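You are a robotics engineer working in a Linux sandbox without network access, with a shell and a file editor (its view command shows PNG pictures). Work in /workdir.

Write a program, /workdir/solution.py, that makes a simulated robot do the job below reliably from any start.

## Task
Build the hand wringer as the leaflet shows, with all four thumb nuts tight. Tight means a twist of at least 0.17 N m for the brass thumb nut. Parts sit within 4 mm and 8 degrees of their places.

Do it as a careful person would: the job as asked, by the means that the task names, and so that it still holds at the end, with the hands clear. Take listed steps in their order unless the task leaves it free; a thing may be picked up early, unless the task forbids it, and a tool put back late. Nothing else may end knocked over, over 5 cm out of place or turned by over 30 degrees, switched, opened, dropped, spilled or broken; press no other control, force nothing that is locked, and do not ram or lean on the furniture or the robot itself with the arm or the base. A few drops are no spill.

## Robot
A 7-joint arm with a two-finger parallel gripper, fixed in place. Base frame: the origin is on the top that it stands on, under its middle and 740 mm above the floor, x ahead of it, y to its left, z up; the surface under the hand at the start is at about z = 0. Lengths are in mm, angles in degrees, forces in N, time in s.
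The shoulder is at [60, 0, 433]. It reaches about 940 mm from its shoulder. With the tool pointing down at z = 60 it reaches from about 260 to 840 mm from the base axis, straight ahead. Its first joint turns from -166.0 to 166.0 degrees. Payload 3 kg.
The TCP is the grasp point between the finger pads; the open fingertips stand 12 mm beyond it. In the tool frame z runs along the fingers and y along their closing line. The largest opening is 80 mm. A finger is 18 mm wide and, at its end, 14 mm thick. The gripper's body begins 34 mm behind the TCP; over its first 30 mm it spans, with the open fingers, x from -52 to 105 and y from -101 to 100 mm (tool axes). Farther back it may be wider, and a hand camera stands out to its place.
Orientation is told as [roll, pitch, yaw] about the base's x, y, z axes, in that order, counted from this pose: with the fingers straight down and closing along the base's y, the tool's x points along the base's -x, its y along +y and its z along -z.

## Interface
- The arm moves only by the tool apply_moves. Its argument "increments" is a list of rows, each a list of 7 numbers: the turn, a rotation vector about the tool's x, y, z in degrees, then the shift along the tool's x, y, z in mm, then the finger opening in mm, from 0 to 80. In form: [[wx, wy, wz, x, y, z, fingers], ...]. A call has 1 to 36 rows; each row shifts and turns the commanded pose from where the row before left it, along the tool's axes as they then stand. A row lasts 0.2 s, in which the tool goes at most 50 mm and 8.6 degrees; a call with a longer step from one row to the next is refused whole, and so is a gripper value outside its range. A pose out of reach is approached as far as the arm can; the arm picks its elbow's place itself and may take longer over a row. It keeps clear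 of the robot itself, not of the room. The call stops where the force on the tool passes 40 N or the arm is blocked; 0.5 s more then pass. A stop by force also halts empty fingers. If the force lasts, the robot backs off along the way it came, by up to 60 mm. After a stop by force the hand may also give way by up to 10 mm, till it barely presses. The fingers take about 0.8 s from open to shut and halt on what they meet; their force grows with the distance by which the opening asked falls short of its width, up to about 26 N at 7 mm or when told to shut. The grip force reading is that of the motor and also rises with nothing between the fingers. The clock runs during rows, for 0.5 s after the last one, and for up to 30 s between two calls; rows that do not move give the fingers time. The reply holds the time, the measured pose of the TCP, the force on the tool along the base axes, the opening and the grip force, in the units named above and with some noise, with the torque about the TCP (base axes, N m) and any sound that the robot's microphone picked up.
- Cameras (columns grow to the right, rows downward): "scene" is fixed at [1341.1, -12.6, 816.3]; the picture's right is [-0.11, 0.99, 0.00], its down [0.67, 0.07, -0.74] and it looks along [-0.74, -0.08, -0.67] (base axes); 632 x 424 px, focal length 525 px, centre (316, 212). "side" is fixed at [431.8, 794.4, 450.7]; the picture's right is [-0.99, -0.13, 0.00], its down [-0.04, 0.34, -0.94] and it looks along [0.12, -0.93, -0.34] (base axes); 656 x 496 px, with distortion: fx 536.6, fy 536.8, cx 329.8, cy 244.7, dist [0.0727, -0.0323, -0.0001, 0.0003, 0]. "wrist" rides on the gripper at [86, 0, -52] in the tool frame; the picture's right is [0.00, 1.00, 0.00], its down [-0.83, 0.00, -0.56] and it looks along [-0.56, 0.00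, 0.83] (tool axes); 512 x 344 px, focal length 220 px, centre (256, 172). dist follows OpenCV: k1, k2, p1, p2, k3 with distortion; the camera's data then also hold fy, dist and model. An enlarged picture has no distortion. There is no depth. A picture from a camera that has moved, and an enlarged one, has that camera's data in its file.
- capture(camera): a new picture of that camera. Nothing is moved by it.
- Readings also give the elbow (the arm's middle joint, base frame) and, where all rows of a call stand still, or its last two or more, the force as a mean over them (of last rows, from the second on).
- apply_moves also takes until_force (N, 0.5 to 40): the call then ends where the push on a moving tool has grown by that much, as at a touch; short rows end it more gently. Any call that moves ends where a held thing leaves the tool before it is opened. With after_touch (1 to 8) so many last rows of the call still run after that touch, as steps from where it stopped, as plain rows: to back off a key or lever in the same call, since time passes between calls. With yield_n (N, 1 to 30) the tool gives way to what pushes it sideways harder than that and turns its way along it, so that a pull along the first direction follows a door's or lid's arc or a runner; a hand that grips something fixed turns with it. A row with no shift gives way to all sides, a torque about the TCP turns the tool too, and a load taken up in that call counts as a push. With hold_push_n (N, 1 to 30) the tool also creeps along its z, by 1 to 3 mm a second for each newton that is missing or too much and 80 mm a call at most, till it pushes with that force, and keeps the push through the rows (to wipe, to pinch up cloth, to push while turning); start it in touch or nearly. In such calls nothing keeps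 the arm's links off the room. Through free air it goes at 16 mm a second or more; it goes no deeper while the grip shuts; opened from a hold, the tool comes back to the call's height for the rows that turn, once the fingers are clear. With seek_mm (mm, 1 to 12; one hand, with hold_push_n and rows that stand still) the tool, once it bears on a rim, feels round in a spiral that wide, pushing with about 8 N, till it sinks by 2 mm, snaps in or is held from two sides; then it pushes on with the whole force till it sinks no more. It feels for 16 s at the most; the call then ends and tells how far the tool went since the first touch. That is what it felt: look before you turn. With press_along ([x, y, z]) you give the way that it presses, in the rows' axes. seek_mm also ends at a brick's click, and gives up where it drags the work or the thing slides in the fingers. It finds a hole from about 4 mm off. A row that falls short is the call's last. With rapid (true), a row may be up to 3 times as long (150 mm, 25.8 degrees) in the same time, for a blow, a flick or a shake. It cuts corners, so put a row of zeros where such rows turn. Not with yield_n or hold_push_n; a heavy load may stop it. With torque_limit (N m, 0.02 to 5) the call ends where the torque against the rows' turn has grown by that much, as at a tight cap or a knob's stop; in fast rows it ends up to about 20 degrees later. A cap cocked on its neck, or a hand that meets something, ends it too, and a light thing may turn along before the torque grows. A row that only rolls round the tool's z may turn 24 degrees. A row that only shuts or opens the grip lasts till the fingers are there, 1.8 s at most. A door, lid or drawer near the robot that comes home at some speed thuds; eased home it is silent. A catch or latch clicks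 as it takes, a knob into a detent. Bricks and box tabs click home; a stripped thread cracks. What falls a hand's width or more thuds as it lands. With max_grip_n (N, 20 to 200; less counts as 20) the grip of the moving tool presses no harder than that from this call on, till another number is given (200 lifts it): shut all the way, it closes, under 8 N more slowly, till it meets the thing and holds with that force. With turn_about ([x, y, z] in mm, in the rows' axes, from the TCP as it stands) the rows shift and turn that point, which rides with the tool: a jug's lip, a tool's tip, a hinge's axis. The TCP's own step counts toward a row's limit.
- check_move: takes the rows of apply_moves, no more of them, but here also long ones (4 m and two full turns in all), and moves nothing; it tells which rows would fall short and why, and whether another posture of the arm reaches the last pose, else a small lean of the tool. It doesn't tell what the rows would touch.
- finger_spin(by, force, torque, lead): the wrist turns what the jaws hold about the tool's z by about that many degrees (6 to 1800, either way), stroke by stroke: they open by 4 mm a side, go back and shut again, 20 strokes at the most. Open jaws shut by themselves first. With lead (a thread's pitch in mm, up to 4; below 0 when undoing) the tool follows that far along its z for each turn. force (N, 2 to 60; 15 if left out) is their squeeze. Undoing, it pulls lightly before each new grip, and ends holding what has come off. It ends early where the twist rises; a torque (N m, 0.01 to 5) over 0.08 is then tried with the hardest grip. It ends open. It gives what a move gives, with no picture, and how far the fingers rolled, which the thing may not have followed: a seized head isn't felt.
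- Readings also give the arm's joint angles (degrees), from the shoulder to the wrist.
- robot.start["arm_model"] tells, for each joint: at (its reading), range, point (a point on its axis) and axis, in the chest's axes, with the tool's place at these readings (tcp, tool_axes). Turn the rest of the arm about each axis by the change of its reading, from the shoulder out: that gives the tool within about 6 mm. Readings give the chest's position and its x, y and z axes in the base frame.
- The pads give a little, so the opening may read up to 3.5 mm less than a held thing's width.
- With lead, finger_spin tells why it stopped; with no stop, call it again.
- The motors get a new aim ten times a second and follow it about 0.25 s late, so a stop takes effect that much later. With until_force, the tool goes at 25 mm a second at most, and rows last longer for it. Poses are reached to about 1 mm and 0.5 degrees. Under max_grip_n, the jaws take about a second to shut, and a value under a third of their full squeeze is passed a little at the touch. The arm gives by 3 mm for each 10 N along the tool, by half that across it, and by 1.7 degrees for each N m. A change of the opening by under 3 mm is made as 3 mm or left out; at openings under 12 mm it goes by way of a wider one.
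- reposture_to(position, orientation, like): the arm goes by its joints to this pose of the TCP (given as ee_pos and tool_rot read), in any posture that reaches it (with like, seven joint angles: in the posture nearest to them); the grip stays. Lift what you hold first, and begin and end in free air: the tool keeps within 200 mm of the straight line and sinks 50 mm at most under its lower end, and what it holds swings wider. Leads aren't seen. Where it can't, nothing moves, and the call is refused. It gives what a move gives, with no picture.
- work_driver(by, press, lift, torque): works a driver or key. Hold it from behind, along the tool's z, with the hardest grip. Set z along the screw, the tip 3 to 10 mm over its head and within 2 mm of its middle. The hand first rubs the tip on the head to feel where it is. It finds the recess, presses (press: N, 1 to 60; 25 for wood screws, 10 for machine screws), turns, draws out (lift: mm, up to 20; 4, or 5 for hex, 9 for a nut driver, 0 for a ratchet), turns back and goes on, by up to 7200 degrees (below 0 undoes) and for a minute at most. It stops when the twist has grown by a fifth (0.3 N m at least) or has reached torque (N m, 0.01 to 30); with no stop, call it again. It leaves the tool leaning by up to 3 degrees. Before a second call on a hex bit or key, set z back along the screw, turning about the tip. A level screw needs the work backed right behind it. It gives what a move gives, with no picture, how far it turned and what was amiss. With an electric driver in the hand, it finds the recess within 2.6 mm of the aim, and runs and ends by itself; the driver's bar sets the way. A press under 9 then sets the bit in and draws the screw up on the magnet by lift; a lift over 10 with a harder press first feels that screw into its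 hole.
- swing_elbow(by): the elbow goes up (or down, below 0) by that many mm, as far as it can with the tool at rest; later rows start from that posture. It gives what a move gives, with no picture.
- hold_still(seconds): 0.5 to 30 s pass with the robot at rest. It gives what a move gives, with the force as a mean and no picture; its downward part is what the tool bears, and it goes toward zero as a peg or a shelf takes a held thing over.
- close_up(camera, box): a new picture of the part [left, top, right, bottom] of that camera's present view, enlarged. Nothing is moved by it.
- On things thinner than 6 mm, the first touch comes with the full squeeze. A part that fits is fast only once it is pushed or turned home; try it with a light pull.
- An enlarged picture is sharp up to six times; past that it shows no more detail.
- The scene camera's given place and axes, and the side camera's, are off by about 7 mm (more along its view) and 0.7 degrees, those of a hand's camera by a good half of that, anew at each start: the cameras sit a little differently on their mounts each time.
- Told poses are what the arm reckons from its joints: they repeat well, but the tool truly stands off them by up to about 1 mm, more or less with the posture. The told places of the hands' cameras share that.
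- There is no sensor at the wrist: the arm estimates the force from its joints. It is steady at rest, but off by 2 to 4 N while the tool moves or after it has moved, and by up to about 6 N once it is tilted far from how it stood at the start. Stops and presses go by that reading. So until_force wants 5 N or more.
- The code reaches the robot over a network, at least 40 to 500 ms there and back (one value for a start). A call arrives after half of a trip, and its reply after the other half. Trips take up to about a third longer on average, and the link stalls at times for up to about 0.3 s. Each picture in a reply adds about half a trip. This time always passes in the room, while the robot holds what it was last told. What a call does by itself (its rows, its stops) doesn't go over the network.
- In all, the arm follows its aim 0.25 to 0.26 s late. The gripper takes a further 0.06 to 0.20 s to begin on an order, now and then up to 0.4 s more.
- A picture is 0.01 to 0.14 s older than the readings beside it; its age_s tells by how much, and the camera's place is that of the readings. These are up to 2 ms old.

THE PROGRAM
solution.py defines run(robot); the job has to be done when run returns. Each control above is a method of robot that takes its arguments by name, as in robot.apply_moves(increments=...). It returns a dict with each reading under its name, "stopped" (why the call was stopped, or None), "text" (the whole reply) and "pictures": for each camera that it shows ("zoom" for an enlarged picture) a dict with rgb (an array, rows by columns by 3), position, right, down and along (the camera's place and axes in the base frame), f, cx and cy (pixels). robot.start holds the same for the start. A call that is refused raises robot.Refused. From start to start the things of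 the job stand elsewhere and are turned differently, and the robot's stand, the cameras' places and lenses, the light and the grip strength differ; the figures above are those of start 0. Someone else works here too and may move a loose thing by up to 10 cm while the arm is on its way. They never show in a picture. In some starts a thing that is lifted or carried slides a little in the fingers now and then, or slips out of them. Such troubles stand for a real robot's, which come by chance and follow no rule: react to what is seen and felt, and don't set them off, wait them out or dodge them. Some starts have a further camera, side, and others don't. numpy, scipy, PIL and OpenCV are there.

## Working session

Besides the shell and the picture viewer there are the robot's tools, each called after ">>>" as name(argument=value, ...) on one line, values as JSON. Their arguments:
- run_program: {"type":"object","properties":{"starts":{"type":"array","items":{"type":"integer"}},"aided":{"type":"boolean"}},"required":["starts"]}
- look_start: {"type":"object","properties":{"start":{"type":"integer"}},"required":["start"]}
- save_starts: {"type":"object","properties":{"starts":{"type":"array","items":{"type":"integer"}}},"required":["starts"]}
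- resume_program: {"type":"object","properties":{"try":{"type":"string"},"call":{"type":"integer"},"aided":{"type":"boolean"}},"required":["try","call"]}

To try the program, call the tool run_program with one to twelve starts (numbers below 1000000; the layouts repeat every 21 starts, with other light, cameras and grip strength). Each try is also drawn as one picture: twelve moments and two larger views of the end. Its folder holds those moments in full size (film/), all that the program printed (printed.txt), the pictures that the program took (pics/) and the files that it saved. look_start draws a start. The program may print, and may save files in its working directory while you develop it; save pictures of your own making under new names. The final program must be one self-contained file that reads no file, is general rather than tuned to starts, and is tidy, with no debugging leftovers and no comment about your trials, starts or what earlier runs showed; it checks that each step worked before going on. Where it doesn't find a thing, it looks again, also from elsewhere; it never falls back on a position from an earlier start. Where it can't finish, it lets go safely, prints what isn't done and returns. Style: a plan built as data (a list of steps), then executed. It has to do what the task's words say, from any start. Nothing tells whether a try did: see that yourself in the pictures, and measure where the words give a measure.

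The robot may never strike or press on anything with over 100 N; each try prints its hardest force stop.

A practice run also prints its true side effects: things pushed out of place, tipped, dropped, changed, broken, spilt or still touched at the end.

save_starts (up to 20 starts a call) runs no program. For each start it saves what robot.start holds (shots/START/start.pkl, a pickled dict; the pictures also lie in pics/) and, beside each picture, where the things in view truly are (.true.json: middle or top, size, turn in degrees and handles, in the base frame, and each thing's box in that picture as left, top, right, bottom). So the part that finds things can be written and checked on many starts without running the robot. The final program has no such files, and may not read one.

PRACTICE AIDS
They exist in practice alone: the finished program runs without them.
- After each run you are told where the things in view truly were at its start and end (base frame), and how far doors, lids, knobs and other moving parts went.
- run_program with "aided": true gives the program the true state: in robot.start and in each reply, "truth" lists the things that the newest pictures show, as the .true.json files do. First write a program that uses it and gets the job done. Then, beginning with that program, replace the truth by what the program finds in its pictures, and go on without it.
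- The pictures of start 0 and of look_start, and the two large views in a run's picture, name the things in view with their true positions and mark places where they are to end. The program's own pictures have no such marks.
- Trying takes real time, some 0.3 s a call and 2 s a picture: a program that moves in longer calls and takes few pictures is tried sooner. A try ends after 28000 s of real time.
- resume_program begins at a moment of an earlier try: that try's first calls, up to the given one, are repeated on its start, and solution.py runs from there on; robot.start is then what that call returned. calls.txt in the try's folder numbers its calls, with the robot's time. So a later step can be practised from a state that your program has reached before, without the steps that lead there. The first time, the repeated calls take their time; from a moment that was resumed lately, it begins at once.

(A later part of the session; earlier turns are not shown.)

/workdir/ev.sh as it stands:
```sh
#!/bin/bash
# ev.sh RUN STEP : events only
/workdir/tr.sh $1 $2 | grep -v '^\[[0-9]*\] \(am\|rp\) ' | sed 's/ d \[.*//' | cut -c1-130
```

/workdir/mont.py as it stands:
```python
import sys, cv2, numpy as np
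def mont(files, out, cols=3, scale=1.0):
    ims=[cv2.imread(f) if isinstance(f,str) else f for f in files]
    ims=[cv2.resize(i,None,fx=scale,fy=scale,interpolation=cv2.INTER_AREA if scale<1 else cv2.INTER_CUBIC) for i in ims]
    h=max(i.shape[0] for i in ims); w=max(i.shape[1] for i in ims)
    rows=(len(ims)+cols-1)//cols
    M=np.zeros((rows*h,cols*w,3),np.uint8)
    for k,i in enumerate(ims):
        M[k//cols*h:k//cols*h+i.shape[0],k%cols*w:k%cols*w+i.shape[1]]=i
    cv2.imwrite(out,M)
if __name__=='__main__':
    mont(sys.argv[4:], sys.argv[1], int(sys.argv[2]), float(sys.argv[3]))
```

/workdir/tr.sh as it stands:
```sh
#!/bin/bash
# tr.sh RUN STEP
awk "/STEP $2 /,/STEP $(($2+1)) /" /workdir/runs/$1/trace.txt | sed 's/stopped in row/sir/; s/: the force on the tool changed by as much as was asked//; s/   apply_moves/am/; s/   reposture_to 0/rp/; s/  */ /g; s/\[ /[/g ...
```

```bash
cd /workdir; python3 mont.py v/m.png 2 1.0 runs/062_start113/fits/076.jpg runs/062_start113/fits/077.jpg runs/062_start113/fits/078.jpg runs/062_start113/fits/086.jpg; cat src/30_vision.py
```

```text
# ---------------------------------------------------------------- fitting shapes to pictures

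def in_sight(points, eye, bodies):
    """Which of the points none of the bodies (shapes and their places) hides from the eye."""
    seen = np.ones(len(points), bool)
    for shape, place in bodies:
        into = inverse(place)
        local, local_eye = carry(into, points), carry(into, eye)
        near = seen & ((np.maximum(local, local_eye) > shape.corners[0]) & (np.minimum(local, local_eye) < shape.corners[-1])).all(1)
        if near.any():
            seen[near] = ~shape.hides(local[near], local_eye)
    return seen


class View:
    """A picture and its camera; mount is the correction to the camera's told place.

    table holds the table's hues. fill tells for each pixel how much it looks like what is sought, and covers are
    the bodies that may hide that.
    """

    def __init__(self, picture, mount=np.eye(4)):
        self.rgb = np.asarray(picture["rgb"])
        self.f, self.centre = picture["f"], np.array([picture["cx"], picture["cy"]]) - 0.5
        axes = np.array([picture["right"], picture["down"], picture["along"]], float).T
        self.told = pose(picture["position"], Rotation.from_matrix(axes).as_matrix())
        self.camera = self.told @ mount
        self.size = np.array(self.rgb.shape[1::-1])
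        self.tone = cv2.GaussianBlur(np.sqrt(self.rgb.astype(np.float32) + 6), (0, 0), 0.8)
        self.grain = 1.5 * np.median(np.linalg.norm(self.tone[:, 2:] - self.tone[:, :-2], axis=2)) / 2 + 0.02
        self.table, self.fill, self.covers = None, None, []

    def pixels(self, points):
        """Pixels of points given in the camera's frame."""
        return self.centre + self.f * points[..., :2] / np.maximum(points[..., 2:], 1.0)

    def project(self, points):
        return self.pixels(carry(inverse(self.camera), points))

    def on_level(self, pixels, z):
        """Where the rays through these pixels meet the level z."""
        flat_rays = (np.asarray(pixels, float) - self.centre) / self.f
        rays = np.concatenate([flat_rays, np.ones_like(flat_rays[..., :1])], -1) @ self.camera[:3, :3].T
        return self.camera[:3, 3] + rays * (z - self.camera[2, 3]) / np.minimum(rays[..., 2:], -1e-3)

    def inside(self, pixels, margin=0):
        return ((pixels >= margin) & (pixels <= self.size - 1 - margin)).all(-1)

    def hues(self):
        """log(red / green), log(green / blue) and log(green) of each pixel."""
        red, green, blue = cv2.split(np.log(cv2.GaussianBlur(self.rgb.astype(np.float32), (0, 0), 0.7) + 8))
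        return cv2.merge([red - green, green - blue, green])

    def gauge(self, table, bodies):
        """Finds how light the table, which has about these hues, is round each pixel; the bodies are left out."""
        pixels = np.stack(np.meshgrid(*(np.arange(4, n, 8) for n in self.size)), -1)
        hues, free = self.hues[4::8, 4::8], np.ones(self.rgb.shape[:2], bool)
        for shape, place in bodies:
            free &= ~self.silhouette(shape, place, 3)
        free = free[4::8, 4::8] & (np.abs(hues[..., :2] - table[:2]) < 0.08).all(-1)
        nodes, samples = self.on_level(pixels[1::4, 1::4], 0), self.on_level(pixels[free], 0)
        lights = np.r_[hues[free][:, 2], table[2]]
        near = np.linalg.norm(nodes[..., None, :] - samples, axis=-1) < 100
        order = np.argsort(lights)
        sums = np.concatenate([near, np.full((*near.shape[:2], 1), 12)], -1)[..., order].cumsum(-1)
        light = lights[order][(sums < sums[..., -1:] / 2).sum(-1)].astype(np.float32)
        self.table = np.dstack(np.broadcast_arrays(*table[:2], cv2.resize(light, self.size.tolist()))).astype(np.float32)

    def likeness(self, colour):
        """How much each pixel looks like a colour, from 0 to 1; brass may also mirror a lamp."""
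        (low, high), hues = np.array(colour, np.float32).T, self.hues - self.table
        like = np.clip(0.5 + (np.minimum(hues - low, high - hues) / np.float32([0.06, 0.06, 0.2])).min(2), 0, 1)
        if colour is BRASS:
            like[(self.hues[..., 2] > self.hues[..., 2].max() - 0.05) & (hues[..., 2] > 0.35)] = 1
        return like

    def shows(self, points):
        """Which of the points are in the picture and not covered."""
        return self.inside(self.project(points)) & in_sight(points, self.camera[:3, 3], self.covers)

    def at(self, image, points):
        """The values of an image at the pixels of the points."""
        columns, rows = np.clip(np.round(self.project(points)), 0, self.size - 1).astype(int).T
        return image[rows, columns]

    def sample(self, image, pixels):
        pixels = pixels.astype(np.float32)
        return cv2.remap(image, pixels[..., 0], pixels[..., 1], cv2.INTER_LINEAR, borderMode=cv2.BORDER_REPLICATE)

    def cover(self, bodies):
        """Names the bodies (shapes and their places) that may hide what is looked for."""
        self.covers = []
        for shape, place in bodies:
            pixels = self.project(carry(place, shape.corners))
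            if (pixels.max(0) > 0).all() and (pixels.min(0) < self.size).all():
                self.covers.append((shape, place))

    def outline(self, shape, to_camera, margin=3):
        """The edge points of a shape that are in sight, their pixels and the edges' normals there."""
        eye = inverse(to_camera)[:3, 3]
        points, tangents = shape.edges(eye)
        seen = carry(to_camera, points)
        pixels = self.pixels(seen)
        along = self.pixels(carry(to_camera, points + 0.1 * tangents)) - pixels
        length = np.linalg.norm(along, axis=1)
        keep = self.inside(pixels, margin) & (seen[:, 2] > 20) & (length > 0.02 * self.f / np.abs(seen[:, 2]))
        keep[keep] = ~shape.hides(points[keep], eye)
        keep[keep] = in_sight(carry(self.camera, seen[keep]), self.camera[:3, 3], self.covers)
        along = along[keep] / length[keep, None]
        return points[keep], pixels[keep], np.stack([-along[:, 1], along[:, 0]], 1)

    def profiles(self, pixels, normals, reach):
        """How sharply the picture changes across each edge point, from -reach to reach pixels beside it."""
        steps = np.arange(-reach - 1, reach + 2)[None, :, None]
        along = np.stack([normals[:, 1], -normals[:, 0]], 1)
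        strip = sum(self.sample(self.tone, (pixels + k * along)[:, None] + steps * normals[:, None]) for k in (-1.5, 0, 1.5))
        return np.linalg.norm(strip[:, 2:] - strip[:, :-2], axis=2) / (6 * self.grain)

    def outward(self, shape, to_camera, points, pixels, normals):
        """For the edge points on a shape's silhouette, which way of the normal leads off it (1 or -1); else 0."""
        back, aside = inverse(to_camera), 0.9 * normals / carry(to_camera, points)[:, 2:]
        rays = np.vstack([(pixels - self.centre) / self.f + side * aside for side in SIDES])
        hit = shape.hides(carry(back, 2000 * np.c_[rays, np.ones(len(rays))]), back[:3, 3], 0).reshape(2, -1)
        return hit[0].astype(int) - hit[1]

    def ridges(self, pixels, normals, outward, reach):
        """The candidates for an edge beside each point: their offsets and their weights, from 0 to 1.

        A silhouette edge counts little where the sought colour lies outside it.
        """
        g = self.profiles(pixels, normals, reach + 3)
        left, middle, right = g[:, 2:-4], g[:, 3:-3], g[:, 4:-2]
        peak = (middle >= left) & (middle > right)
        offsets = np.arange(-reach, reach + 1) + peak * 0.5 * (right - left) / np.maximum(2 * middle - left - right, 1e-6)
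        height = np.maximum(middle - 0.7 * np.minimum(g[:, :-6], g[:, 6:]), 0) ** 2
        fill = self.sample(self.fill, pixels[:, None] + np.arange(-reach - 3, reach + 4)[None, :, None] * normals[:, None])
        wrong = np.maximum(outward[:, None] * (fill[:, 6:] - fill[:, :-6]), 0)
        return offsets, peak * height / (height + 4.0) * (1 - 0.95 * wrong)

    def edge_maps(self, scale):
        """For each of eight directions, how much like an edge across it the picture is, shrunk by scale."""
        tone = cv2.resize(self.tone, None, fx=1 / scale, fy=1 / scale, interpolation=cv2.INTER_AREA)
        gx, gy = (cv2.Sobel(tone, cv2.CV_32F, *order, scale=1 / 8) for order in ((1, 0), (0, 1)))
        slopes = np.array([np.linalg.norm(gx * np.cos(a) + gy * np.sin(a), axis=2) for a in np.arange(8) * np.pi / 8])
        square = np.maximum(slopes - 1.5 * np.roll(slopes, 4, 0), 0) ** 2
        maps = (square / (square + max(0.25, 2 * self.grain / scale) ** 2)).astype(np.float32)
        return np.pad([cv2.GaussianBlur(m, (0, 0), 0.7) for m in maps], ((0, 0), (1, 1), (1, 1)))

    def silhouette(self, shape, place, margin=0):
        """Which pixels the hull of a shape takes up, widened by margin pixels."""
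        mask = np.zeros(self.rgb.shape[:2], np.uint8)
        outline = cv2.convexHull(np.clip(self.project(carry(place, shape.hull)), -5000, 5000).astype(np.int32))
        cv2.fillPoly(mask, [outline], 1)
        cv2.polylines(mask, [outline], True, 1, 2 * margin + 1)
        return mask > 0


def grid(spans, step):
    """All shifts up to the spans, step apart."""
    return np.stack(np.meshgrid(*(step * np.arange(-int(s / step), int(s / step) + 1) for s in spans)), -1).reshape(-1, len(spans))


def rater(shape, view, near, shifts, step):
    """A function that tells how well the shape fits a view's edges and colour at a place, moved by each of the shifts."""
    into = inverse(view.camera)
    blur = 0.6 * step * view.f / carry(into, near)[2]
    scale = max(1.0, blur)
    maps = view.edge_maps(scale)
    limit = np.array(maps.shape[:0:-1]) - 1
    moves = (shifts @ into[:3, :3].T).astype(np.float32)[:, None]

    def rate(place):
        outline = view.outline(shape, into @ place, margin=-len(view.rgb) / 2)
        count = len(outline[0])
        if count < 8:
            return np.zeros(len(shifts))
        points, pixels, normals = (part[np.linspace(0, count - 1, min(count, 140)).astype(int)] for part in outline)
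        outward = view.outward(shape, into @ place, points, pixels, normals)
        bins = np.round(np.arctan2(normals[:, 1], normals[:, 0]) * 8 / np.pi).astype(int) % 8
        pixels, core = (view.pixels(carry(into @ place, p).astype(np.float32) + moves) for p in (points, shape.core[:60]))
        cells = np.clip((pixels + 0.5) / scale + 1, 0, limit).astype(int)
        off = outward[:, None] * normals * (1 + blur)
        rim = (view.sample(view.fill, pixels - off) - view.sample(view.fill, pixels + off)).sum(1) / (np.abs(outward).sum() + 5)
        return maps[bins, cells[..., 1], cells[..., 0]].mean(1) + (view.sample(view.fill, core).mean(1) + rim) / 2

    return rate


def search(shape, views, places, shifts, step, keep):
    """The places, each moved by any of the shifts (step mm apart), at which the shape best fits the views."""
    raters, found, best = [rater(shape, view, places[0][:3, 3], shifts, step) for view in views], [], []
    for place in places:
        scores = sum(rate(place) for rate in raters)
        found += [(scores[k], shifted(place, shifts[k])) for k in np.argsort(scores)[-12:]]
    for _, place in sorted(found, key=lambda pair: -pair[0]):
        if len(best) < keep and all(np.abs(carry(place - other, shape.corners)).max() > 1.6 * step for other in best):
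            best.append(place)
    return best


def adjust(shape, views, to_camera, sigma, reach, start=0.0):
    """Finds the parameters x, near 0 as sigma tells, with which the shape lies on the edges in the views.

    to_camera(x, k) gives the shape's pose in the camera of view k; at x = start it is up to reach mm off.
    Returns x and the share of the shape's edges that were found.
    """
    sigma = np.asarray(sigma, float)
    x = np.zeros(len(sigma)) + start
    found = count = 0
    for blur in np.r_[reach / 2 * 0.65 ** np.arange(7), 0, 0]:
        normal, pull = np.diag(1 / sigma ** 2), -x / sigma ** 2
        found = count = 0
        for k, view in enumerate(views):
            into = to_camera(x, k)
            points, pixels, normals = view.outline(shape, into)
            if len(points) < 4:
                continue
            width = np.clip(blur * view.f / carry(into, points)[:, 2], 0.9, 12)
            outward = view.outward(shape, into, points, pixels, normals)
            offsets, weights = view.ridges(pixels, normals, outward, int(2.5 * width.max()) + 1)
            found += (weights * (np.abs(offsets) < 1.5)).max(1).sum()
            count += len(points)
            weights = weights * np.exp(-0.5 * (offsets / width[:, None]) ** 2)
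            total = weights.sum(1)
            miss = (weights * offsets).sum(1) / (total + 1e-6)
            trust = total / (total + 0.3) / (1.0 + width) ** 2
            J = np.stack([((view.pixels(carry(to_camera(x + step, k), points)) - pixels) * normals).sum(1) * 100
                          for step in 0.01 * np.eye(len(x))], 1)
            normal += J.T @ (J * trust[:, None])
            pull += J.T @ (miss * trust)
        x += np.linalg.solve(normal, pull)
    return x, found / (count + 10)
```

View /workdir/v/m.png

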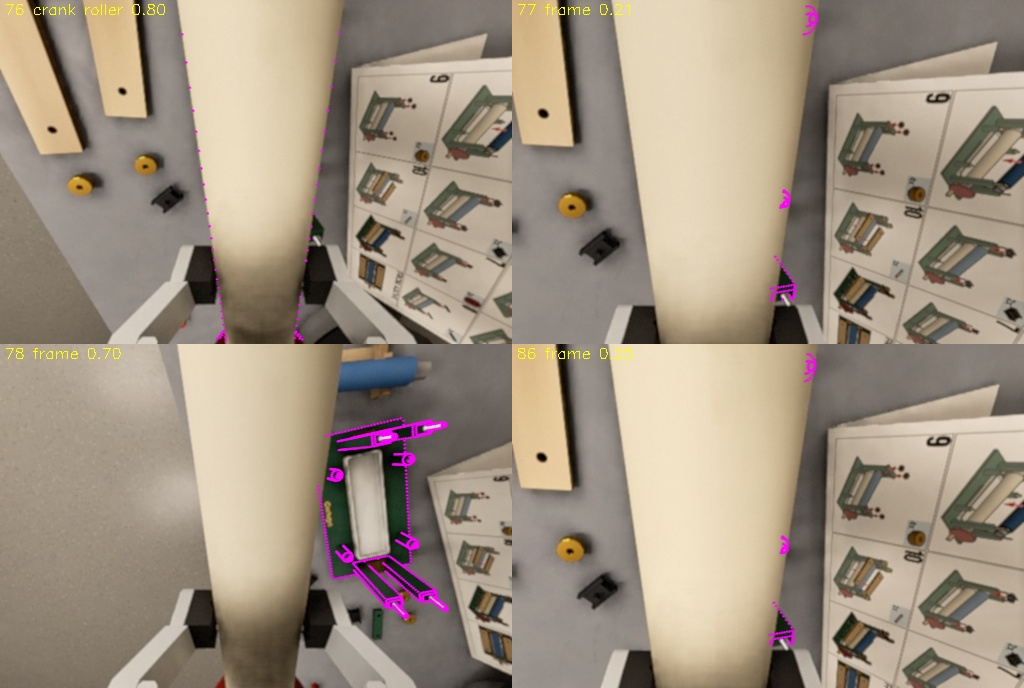

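```bash
cd /workdir; ./ev.sh 062_start122 0 | head -60; ./ev.sh 062_start122 14 | head -40; grep -n 'force on the tool passed\|passes\|blocked\|40 N' runs/062_start122/trace.txt | head -3 | cut -c1-300
```

```text
[25] STEP 0 drip tray at (0, 0) real 54
[29] fit 11 feed board pic 9 score 0.94 at [606.74 -178.04 0.19] yaw -41.5
[30] fit 12 feed board pic 10 score 0.74 at [645.06 -117.04 0.16] yaw -39.7
[31] fit 13 drip tray pic 11 score 0.15 at [669.67 120.49 -0.06] yaw 67.0
[31] fit 14 crank roller pic 11 score 0.13 at [639.06 50.41 40.11] yaw -110.4
[32] fit 15 yoke pic 12 score 0.81 at [340.75 -61.47 -0.1 ] yaw 46.2
[33] fit 16 rubber buffer pic 13 score 0.82 at [361.63 120.27 0.28] yaw 0.0
[34] fit 17 rubber buffer pic 14 score 0.82 at [389.67 168.22 0.01] yaw 0.0
[35] fit 18 lower block pic 15 score 0.75 at [438.07 -24.4 -0.22] yaw -68.2
[35] fit 19 thumb nut pic 15 score 0.28 at [438.95 -26.63 0.03] yaw -0.0
[36] fit 20 lower block pic 16 score 0.18 at [711.95 -481.32 -0.06] yaw 45.2
[36] fit 21 thumb nut pic 16 score 0.21 at [708.26 -481.54 0.05] yaw -0.0
[37] fit 22 lower block pic 17 score 0.22 at [639.69 -459.66 -0.17] yaw -16.1
[37] fit 23 thumb nut pic 17 score 0.22 at [635.59 -461.16 -0.11] yaw 0.0
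[38] fit 24 lower block pic 18 score 0.24 at [484.69 8.89 -0.09] yaw -23.8
[38] fit 25 thumb nut pic 18 score 0.77 at [485.99 8.42 0.47] yaw -0.0
[39] fit 26 lower block pic 19 score 0.86 at [460.98 46.21 0.4 ] yaw -36.1
[39] fit 27 thumb nut pic 19 score 0.28 at [461.52 43.48 0.15] yaw -0.0
[40] fit 28 thumb nut pic 20 score 0.23 at [684.52 -317.02 -0.01] yaw 0.0
[41] fit 29 thumb nut pic 21 score 0.22 at [757.57 -338.27 0.08] yaw -0.0
[42] fit 30 upper block pic 22 score 0.22 at [749.24 -362.09 0.08] yaw -14.8
[43] fit 31 upper block pic 23 score 0.84 at [362.36 7.51 0.02] yaw -46.2
[44] fit 32 upper block pic 24 score 0.84 at [410.03 -89.7 -0.15] yaw -46.3
[48] fit 33 top roller pic 26 score 0.83 at [678.34 -388.34 40.08] yaw 74.0
[49] fit 34 thumb nut pic 27 score 0.16 at [704.58 -568.73 0.02] yaw -0.0
[53] fit 35 drip tray pic 29 score 0.79 at [211.45 132.31 -0.03] yaw 40.9
[53] fit 36 crank roller pic 29 score 0.45 at [204.63 105.52 39.93] yaw -145.0
[54] fit 37 yoke pic 30 score 0.81 at [290.95 13.8 0.18] yaw 43.7
[55] fit 38 thumb nut pic 31 score 0.68 at [372.04 -126.56 0.35] yaw -0.0
[56] fit 39 thumb nut pic 32 score 0.78 at [329.85 -177.85 0.23] yaw -0.0
[57] fit 40 thumb nut pic 33 score 0.76 at [182.04 -61.95 0.34] yaw -0.0
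[61] fit 41 crank roller pic 35 score 0.77 at [747.48 -408.47 40.16] yaw -106.3
[66] fit 42 thumb nut pic 36 score 0.79 at [371.77 -126.55 0.65] yaw -0.0
[84] fit 43 thumb nut pic 37 score 0.84 at [329.52 -178.14 0.39] yaw -0.0
[88] SETBACK the jaws have not closed on the thumb nut
[94] fit 44 thumb nut pic 39 score 0.67 at [318.04 -125.37 0.22] yaw 41.2
[95] fit 45 thumb nut pic 40 score 0.23 at [337.87 -188.39 -0.05] yaw -0.0
[105] examine 46 thumb nut 3 score 0.83 [337.7 -194.9 7.6] up [0.01 0.01 1. ] 6s
[105] truth brass thumb nut [338.0, -195.0, 7.0] tilt 0
[105] in_the_way drip tray
[109] fit 47 drip tray pic 44 score 0.93 at [212.88 130.09 0.53] yaw 41.0
[126] fit 48 drip tray pic 45 score 0.93 at [644.12 -116.21 10.56] yaw -39.4
[135] fit 49 drip tray pic 46 score 0.67 at [535.93 -214.06 164.9 ] yaw -48.6
[135] fit 50 drip tray pic 46 score 0.77 at [535.89 -214.34 166.52] yaw -48.8
[135] SETBACK the drip tray has slid in the jaws
[146] fit 51 drip tray pic 47 score 0.93 at [645.14 -115.96 10.66] yaw -39.4
[155] fit 52 drip tray pic 48 score 0.70 at [533.72 -213.14 164.99] yaw 131.6
[155] fit 53 drip tray pic 48 score 0.79 at [533.54 -213.42 166.72] yaw 131.4
[156] fit 54 frame pic 49 score 0.67 at [478.41 -264.7 -0.25] yaw 131.3
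[160] fit 55 drip tray pic 50 score 0.61 at [478.55 -264.38 22.65] yaw 131.5
[160] fit 56 drip tray pic 50 score 0.77 at [477.04 -262.82 23.41] yaw 131.4
[161] fit 57 frame pic 51 score 0.74 at [478.57 -264.91 0.26] yaw 131.3
[171] fit 58 frame pic 52 score 0.74 at [478.46 -264.49 0.09] yaw 131.2
[172] fit 59 drip tray pic 53 score 0.88 at [478.4 -264.42 11.81] yaw 132.2
[172] inspect drip tray [0.88 0.33 1.32]
[172] STEP 1 lower block at (-112, 0) real 355
[734] STEP 14 thumb nut at (112, 25) real 1324
[734] in_the_way None
[739] fit 195 thumb nut pic 172 score 0.79 at [337.61 -194.9 0.67] yaw 59.8
[756] examine 196 thumb nut 3 score 0.79 [338.1 -194.6 8. ] up [0.01 0.01 1. ] 3s
[756] truth brass thumb nut [338.0, -195.0, 7.0] tilt 0
[760] fit 197 thumb nut pic 177 score 0.78 at [338.24 -194.34 0.36] yaw -15.1
[760] in_the_way None
[760] SETBACK the arm can't get at the thumb nut
[763] fit 198 frame pic 178 score 0.80 at [478. -264.62 0.52] yaw 131.2
[764] fit 199 thumb nut pic 179 score 0.09 at [386.1 -194.76 139.83] yaw 131.2
[764] inspect thumb nut [0.09 2.6 0.48]
[767] fit 200 frame pic 180 score 0.86 at [478.1 -264.37 0.66] yaw 131.3
[768] fit 201 thumb nut pic 181 score 0.13 at [383.17 -196.6 139.17] yaw 131.3
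[768] inspect thumb nut [0.13 2.69 1.84]
[771] fit 202 frame pic 182 score 0.81 at [478.09 -264.68 0.15] yaw 131.3
[772] fit 203 thumb nut pic 183 score 0.16 at [387.46 -197.53 145.47] yaw 131.3
[772] inspect thumb nut [0.16 2.81 0.32]
[784] examine 204 thumb nut 3 score 0.81 [337.9 -194.7 7.9] up [0. 0.01 1. ] 3s
[784] truth brass thumb nut [338.0, -195.0, 7.0] tilt 0
[784] in_the_way None
[784] SETBACK the arm can't get at the thumb nut
[788] fit 205 frame pic 188 score 0.81 at [477.95 -264.47 0.55] yaw 131.2
[789] fit 206 thumb nut pic 189 score 0.09 at [386.35 -194.44 139.68] yaw 131.2
[789] inspect thumb nut [0.09 2.83 0.52]
[792] fit 207 frame pic 190 score 0.88 at [478.01 -264.67 0.59] yaw 131.3
[793] fit 208 thumb nut pic 191 score 0.14 at [383.18 -196.82 138.3 ] yaw 131.3
[793] inspect thumb nut [0.14 2.94 0.56]
[796] fit 209 frame pic 192 score 0.82 at [478.26 -264.48 0.26] yaw 131.2
[797] fit 210 thumb nut pic 193 score 0.16 at [387.94 -197.88 147.6 ] yaw 131.2
[797] inspect thumb nut [0.16 4.71 0.28]
[809] examine 211 thumb nut 3 score 0.81 [338. -194.7 7.9] up [0.01 0.02 1. ] 4s
[809] truth brass thumb nut [338.0, -195.0, 7.0] tilt 0
[809] in_the_way None
[814] fit 212 thumb nut pic 198 score 0.80 at [337.31 -194.84 1.1 ] yaw -0.1
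[833] examine 213 thumb nut 3 score 0.83 [337.8 -194.9 8.1] up [-0. 0. 1.] 3s
[833] truth brass thumb nut [339.0, -195.0, 7.0] tilt 0
[837] fit 214 thumb nut pic 203 score 0.81 at [338.37 -194.11 0.36] yaw -0.0
[837] in_the_way None
[837] SETBACK the arm can't get at the thumb nut
[840] fit 215 frame pic 204 score 0.79 at [478.01 -264.18 0.8 ] yaw 131.2
405:[435]    apply_moves 1  t753 [389.8 168.1  16. ] [-0.2  0.1 -0.1] F [0.  0.4 0.7] w 15.1 g 35.8 q [ 27  41   0 149   1 -10  26] stopped in row 1: the force on the tool passed its limit at 40 N (the readings are from after the stop)  
```

View /workdir/runs/062_start122/film.png

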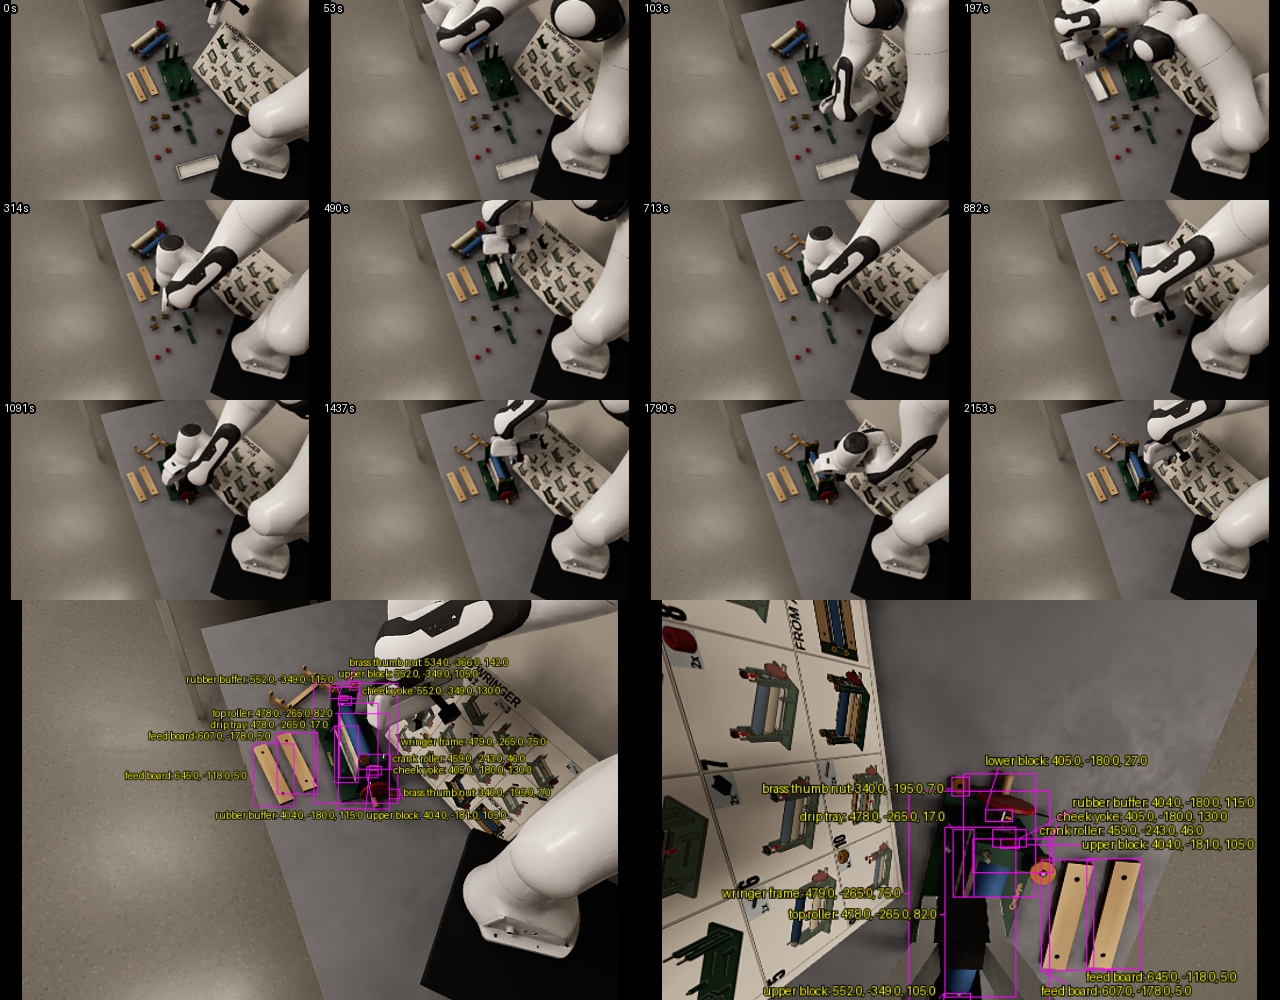

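```bash
cd /workdir; ./tr.sh 062_start122 14 | sed -n '2,24p'; ./tr.sh 062_start122 14 | grep -A16 '^\[809\] in_the' ; sed -n '400,412p' runs/062_start122/trace.txt | sed 's/   apply_moves/am/; s/  */ /g' | cut -c1-200; ls runs/062_start122 | head -40 | tr '\n' ' '
```

```text
[734] in_the_way None
[735] am 1 t1359 [536.7 -335.9 215.8] [-0.1 20.1 82.5] F [3.1 -0.2 -0.8] w 0.0 g 28.3 q [-32 23 -2 124 -38 29 -83] 
[736] rp t1363 [320.3 -215. 215.4] [-0.1 20. -135.1] F [1.4 0.4 -0.3] w 0.0 g 27.5 q [-40 -6 -2 164 46 28 51] 
[737] am 11 t1366 [321.2 -214.6 89.5] [0. 20. -134.9] F [1.7 1.2 1.2] w 0.0 g 28.2 q [-41 24 3 151 83 19 15] 
[739] fit 195 thumb nut pic 172 score 0.79 at [337.61 -194.9 0.67] yaw 59.8 d [-0. 0.04 0.67] [-0.01 0.02 -0.01] 0.1s
[740] am 1 t1368 [321. -214.7 89.7] [-0.1 20. -134.9] F [1.6 1.2 1.1] w 0.0 g 27.7 q [-41 24 3 152 83 19 15] 
[741] am 12 10.0 t1371 [336.3 -199.1 35.6] [-0.1 20. -134.9] F [2.7 0.7 0.6] w 0.0 g 27.8 q [-41 36 7 143 98 16 2] 
[742] am 4 6 t1372 [336.6 -199.6 28.4] [0. 20. -134.9] F [1.6 0.3 1.8] w 0.0 g 27.5 q [-41 37 6 142 99 16 0] 
[743] am 10 t1375 [305.4 -225.4 14.9] [-0.1 20. -134.9] F [2.3 0.2 -0.3] w 0.0 g 27.7 q [-44 39 3 142 97 18 -4] 
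[744] am 2 15 t1376 [306. -225.9 20.8] [0. 20. -134.8] F [1.5 -0.4 -0.3] w 0.0 g 27.5 q [-44 38 3 142 96 18 -2] 
[745] am 4 15 t1377 [301.6 -230.8 39.1] [-0.1 20. -134.9] F [1.9 1. -1.2] w 0.0 g 27.8 q [-44 34 2 145 91 19 2] 
[746] am 3 t1378 [291.4 -241.8 81. ] [-0.1 20. -134.9] F [1.5 0.9 -1.4] w 0.0 g 27.6 q [-44 25 -1 151 80 21 11] 
[747] am 9 t1381 [290.9 -241.7 214.7] [-0.1 20. -134.9] F [1.4 0.9 -0.9] w 0.0 g 27.7 q [-41 -6 -9 164 40 30 48] 
[748] rp t1387 [336.2 -247.4 148.1] [0. -0.3 138.1] F [0.2 0.2 -0.1] w 0.0 g 28.1 q [-42 12 0 160 0 8 -180] 
[751] rp t1394 [315.4 -227.7 153.3] [0.1 20.1 -41.6] F [1.4 0.1 0.1] w 0.0 g 27.8 q [-40 12 -2 152 1 36 -1] 
[754] rp t1397 [314.2 -211.7 153.5] [0.1 20.1 48.4] F [2.1 -2.3 -1.2] w 0.0 g 28.0 q [-36 8 -4 160 -59 23 -31] 
[756] examine 196 thumb nut 3 score 0.79 [338.1 -194.6 8. ] up [0.01 0.01 1. ] 3s
[756] truth brass thumb nut [338.0, -195.0, 7.0] tilt 0
[757] rp t1404 [280.4 -136.9 276.6] [0. 19.9 -32. ] F [2. -0.7 0.6] w 0.0 g 28.3 q [-31 -24 -1 166 0 58 0] 
[760] fit 197 thumb nut pic 177 score 0.78 at [338.24 -194.34 0.36] yaw -15.1 d [0.09 0.27 0.36] [0.01 -0.03 -0.01] 0.1s
[760] in_the_way None
[760] SETBACK the arm can't get at the thumb nut
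[761] rp t1437 [400.5 -222.2 222.8] [-0.3 20. -61.3] F [1.5 0.9 0.2] w 0.0 g 28.5 q [-32 7 -3 142 11 49 17] 
[809] in_the_way None
[810] am 1 t1559 [339.1 -194.3 205. ] [0.3 20.1 -34.6] F [1.8 -0.5 1. ] w 0.0 g 28.1 q [-27 2 -8 153 1 44 -1] 
[811] rp t1562 [313.1 -205.5 214.8] [15.6 -19.7 12.2] F [2.4 1.4 1. ] w 0.0 g 28.0 q [-41 -6 -4 164 47 34 -102] 
[812] am 11 t1565 [313.8 -205.7 90.2] [15.6 -19.6 12.1] F [1.5 0.6 0.1] w 0.0 g 27.9 q [-46 23 5 153 77 24 -132] 
[814] fit 212 thumb nut pic 198 score 0.80 at [337.31 -194.84 1.1 ] yaw -0.1 d [-0.65 -0.15 1.1 ] [-0. -0.16 -0.01] 0.1s
[815] am 1 t1567 [313.7 -205.6 90. ] [15.6 -19.6 12.1] F [1.5 0.5 0. ] w 0.0 g 28.1 q [-46 23 5 153 77 24 -132] 
[816] am 12 10.0 t1570 [331.4 -183.7 36.7] [15.6 -19.6 12.1] F [1.9 0.6 0.2] w 0.0 g 28.4 q [-45 35 8 146 91 20 -144] 
[817] am 5 6 t1572 [331.5 -184.5 31.3] [15.6 -19.6 12.1] F [1.2 0.5 1.4] w 0.0 g 28.0 q [-45 36 8 145 92 20 -145] sir 5 
[818] am 2 6 t1574 [331. -184.3 31.3] [15.5 -19.9 12.5] F [0.5 0.7 6.5] w 0.0 g 28.0 q [-45 36 8 145 92 20 -146] sir 2 
[819] am 6 t1575 [311.2 -183.8 25.5] [15.5 -19.9 12.4] F [2.5 0.9 -0.5] w 0.0 g 28.3 q [-46 37 7 146 94 21 -150] 
[820] am 2 15 t1576 [310.8 -183.6 31.6] [15.5 -19.9 12.5] F [2. 0.6 -2.1] w 0.0 g 28.1 q [-46 36 7 147 94 21 -149] 
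[821] am 5 15 t1578 [305.5 -190.2 49.7] [15.5 -19.9 12.4] F [0. 2. -0.9] w 0.0 g 28.2 q [-46 32 6 149 89 22 -145] 
[822] am 3 t1579 [292.8 -204.9 90.7] [15.5 -19.9 12.5] F [1.8 0.8 -1.5] w 0.0 g 28.0 q [-46 22 3 155 78 24 -136] 
[823] am 9 t1582 [292.4 -204.1 214. ] [15.5 -19.9 12.4] F [1.9 0.2 -0.6] w 0.0 g 28.0 q [-46 -8 -2 166 46 35 -104] 
[824] rp t1584 [312.3 -234.3 148.5] [0.1 0.1 83. ] F [2.2 -0.6 -0.2] w 0.0 g 27.6 q [-40 10 -2 164 2 6 -127] 
[827] rp t1589 [326.3 -201.2 153.1] [0. 20. -37.1] F [1.7 -0.4 -0.1] w 0.0 g 27.8 q [-36 11 -1 154 0 35 0] 
[830] am 5 t1592 [326. -200.8 215.3] [0. 19.9 -37. ] F [1.7 -0.2 -0.9] w 0.0 g 27.8 q [-36 0 -1 155 0 46 0] 
[429] reposture_to 0 t745 [389.6 168. 215.2] [-0.2 0. -0.1] F [ 1.3 -0.2 -0.5] w 30.9 g 0.0 q [ 28 -2 -1 162 -1 21 28] 
[430] am 12 t748 [389.6 168.4 80.1] [-0.2 0.1 -0.1] F [ 1.2 -0.3 1. ] w 30.9 g 0.0 q [ 27 28 0 155 1 -3 27] 
[432] fit 123 rubber buffer pic 114 score 0.86 at [389.91 167.87 -0.26] yaw 0.0 d [ 0.24 -0.35 -0.26] [-0.01 -0.14 0. ] 0.0s
[433] am 3 t750 [390.2 167.6 55. ] [-0.1 0.1 -0.1] F [ 0.8 -0.6 0.4] w 30.9 g 0.1 q [ 27 33 0 153 1 -6 26] 
[434] am 8 10.0 t752 [390.4 167.2 15.5] [-0.2 0.1 -0.1] F [1.3 0.4 0.8] w 30.9 g 0.0 q [ 27 41 0 149 1 -10 26] 
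[435] am 1 t753 [389.8 168.1 16. ] [-0.2 0.1 -0.1] F [0. 0.4 0.7] w 15.1 g 35.8 q [ 27 41 0 149 1 -10 26] stopped in row 1: the force on the tool passed its limit at 40 N (the readings are from after 
[436] am 7 25 t755 [389.9 168.6 46.2] [-0.2 0.1 -0.1] F [ 1.4 -0.6 -1.1] w 15.1 g 36.3 q [ 27 35 0 152 1 -7 26] 
[437] reposture_to 0 t759 [ 552.4 -348.2 215.1] [ -0.2 0.3 -138.8] F [ 2.4 -0.4 -0.8] w 15.1 g 36.0 q [-34 27 -2 116 2 38 102] 
[438] am 3 t761 [ 552.1 -349.5 180.4] [ 0.1 0.1 -138.8] F [ 2.3 -0.6 0. ] w 15.1 g 35.9 q [-33 31 -2 115 2 34 102] 
[440] fit 124 rubber buffer pic 115 score 0.59 at [ 550.09 -349.98 163.18] yaw -138.8 d [ 0.98 -0.18 -0.55] [-0.13 0.23 -0. ] 0.0s
[440] fit 125 rubber buffer pic 115 score 0.65 at [ 549.23 -351.05 162.41] yaw -138.8 d [ 2.34 0.05 -1.31] [ 0.11 0.09 -0. ] 0.1s
[441] fit 126 frame pic 116 score 0.81 at [ 478.19 -264.58 -0.42] yaw 131.2 d [ 0.15 0.07 -0.42] [-0.01 0. -0.09] 0.3s
[442] am 1 t764 [ 551.7 -348.5 177.8] [ 0.1 0.1 -138.8] F [ 1.9 -0.3 0.2] w 15.1 g 36.3 q [-33 31 -2 115 2 33 102] 
calls.txt exam046_105.pkl exam073_228.pkl exam074_237.pkl exam074_246.pkl exam075_253.pkl exam196_756.pkl exam204_784.pkl exam211_809.pkl exam213_833.pkl exam221_861.pkl exam223_885.pkl exam231_913.pkl exam238_938.pkl exam245_963.pkl exam252_988.pkl exam259_1013.pkl exam266_1038.pkl film film.png fits log.pkl pics printed.txt solution.py state0.pkl state1.pkl state10.pkl state11.pkl state12.pkl state13.pkl state14.pkl state2.pkl state3.pkl state4.pkl state5.pkl state6.pkl state7.pkl state8.pkl state9.pkl 
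```

```bash
cd /workdir; python3 mont.py v/m.png 1 0.8 runs/062_start122/fits/196.jpg runs/062_start122/fits/195.jpg
```

```text
(no output)
```

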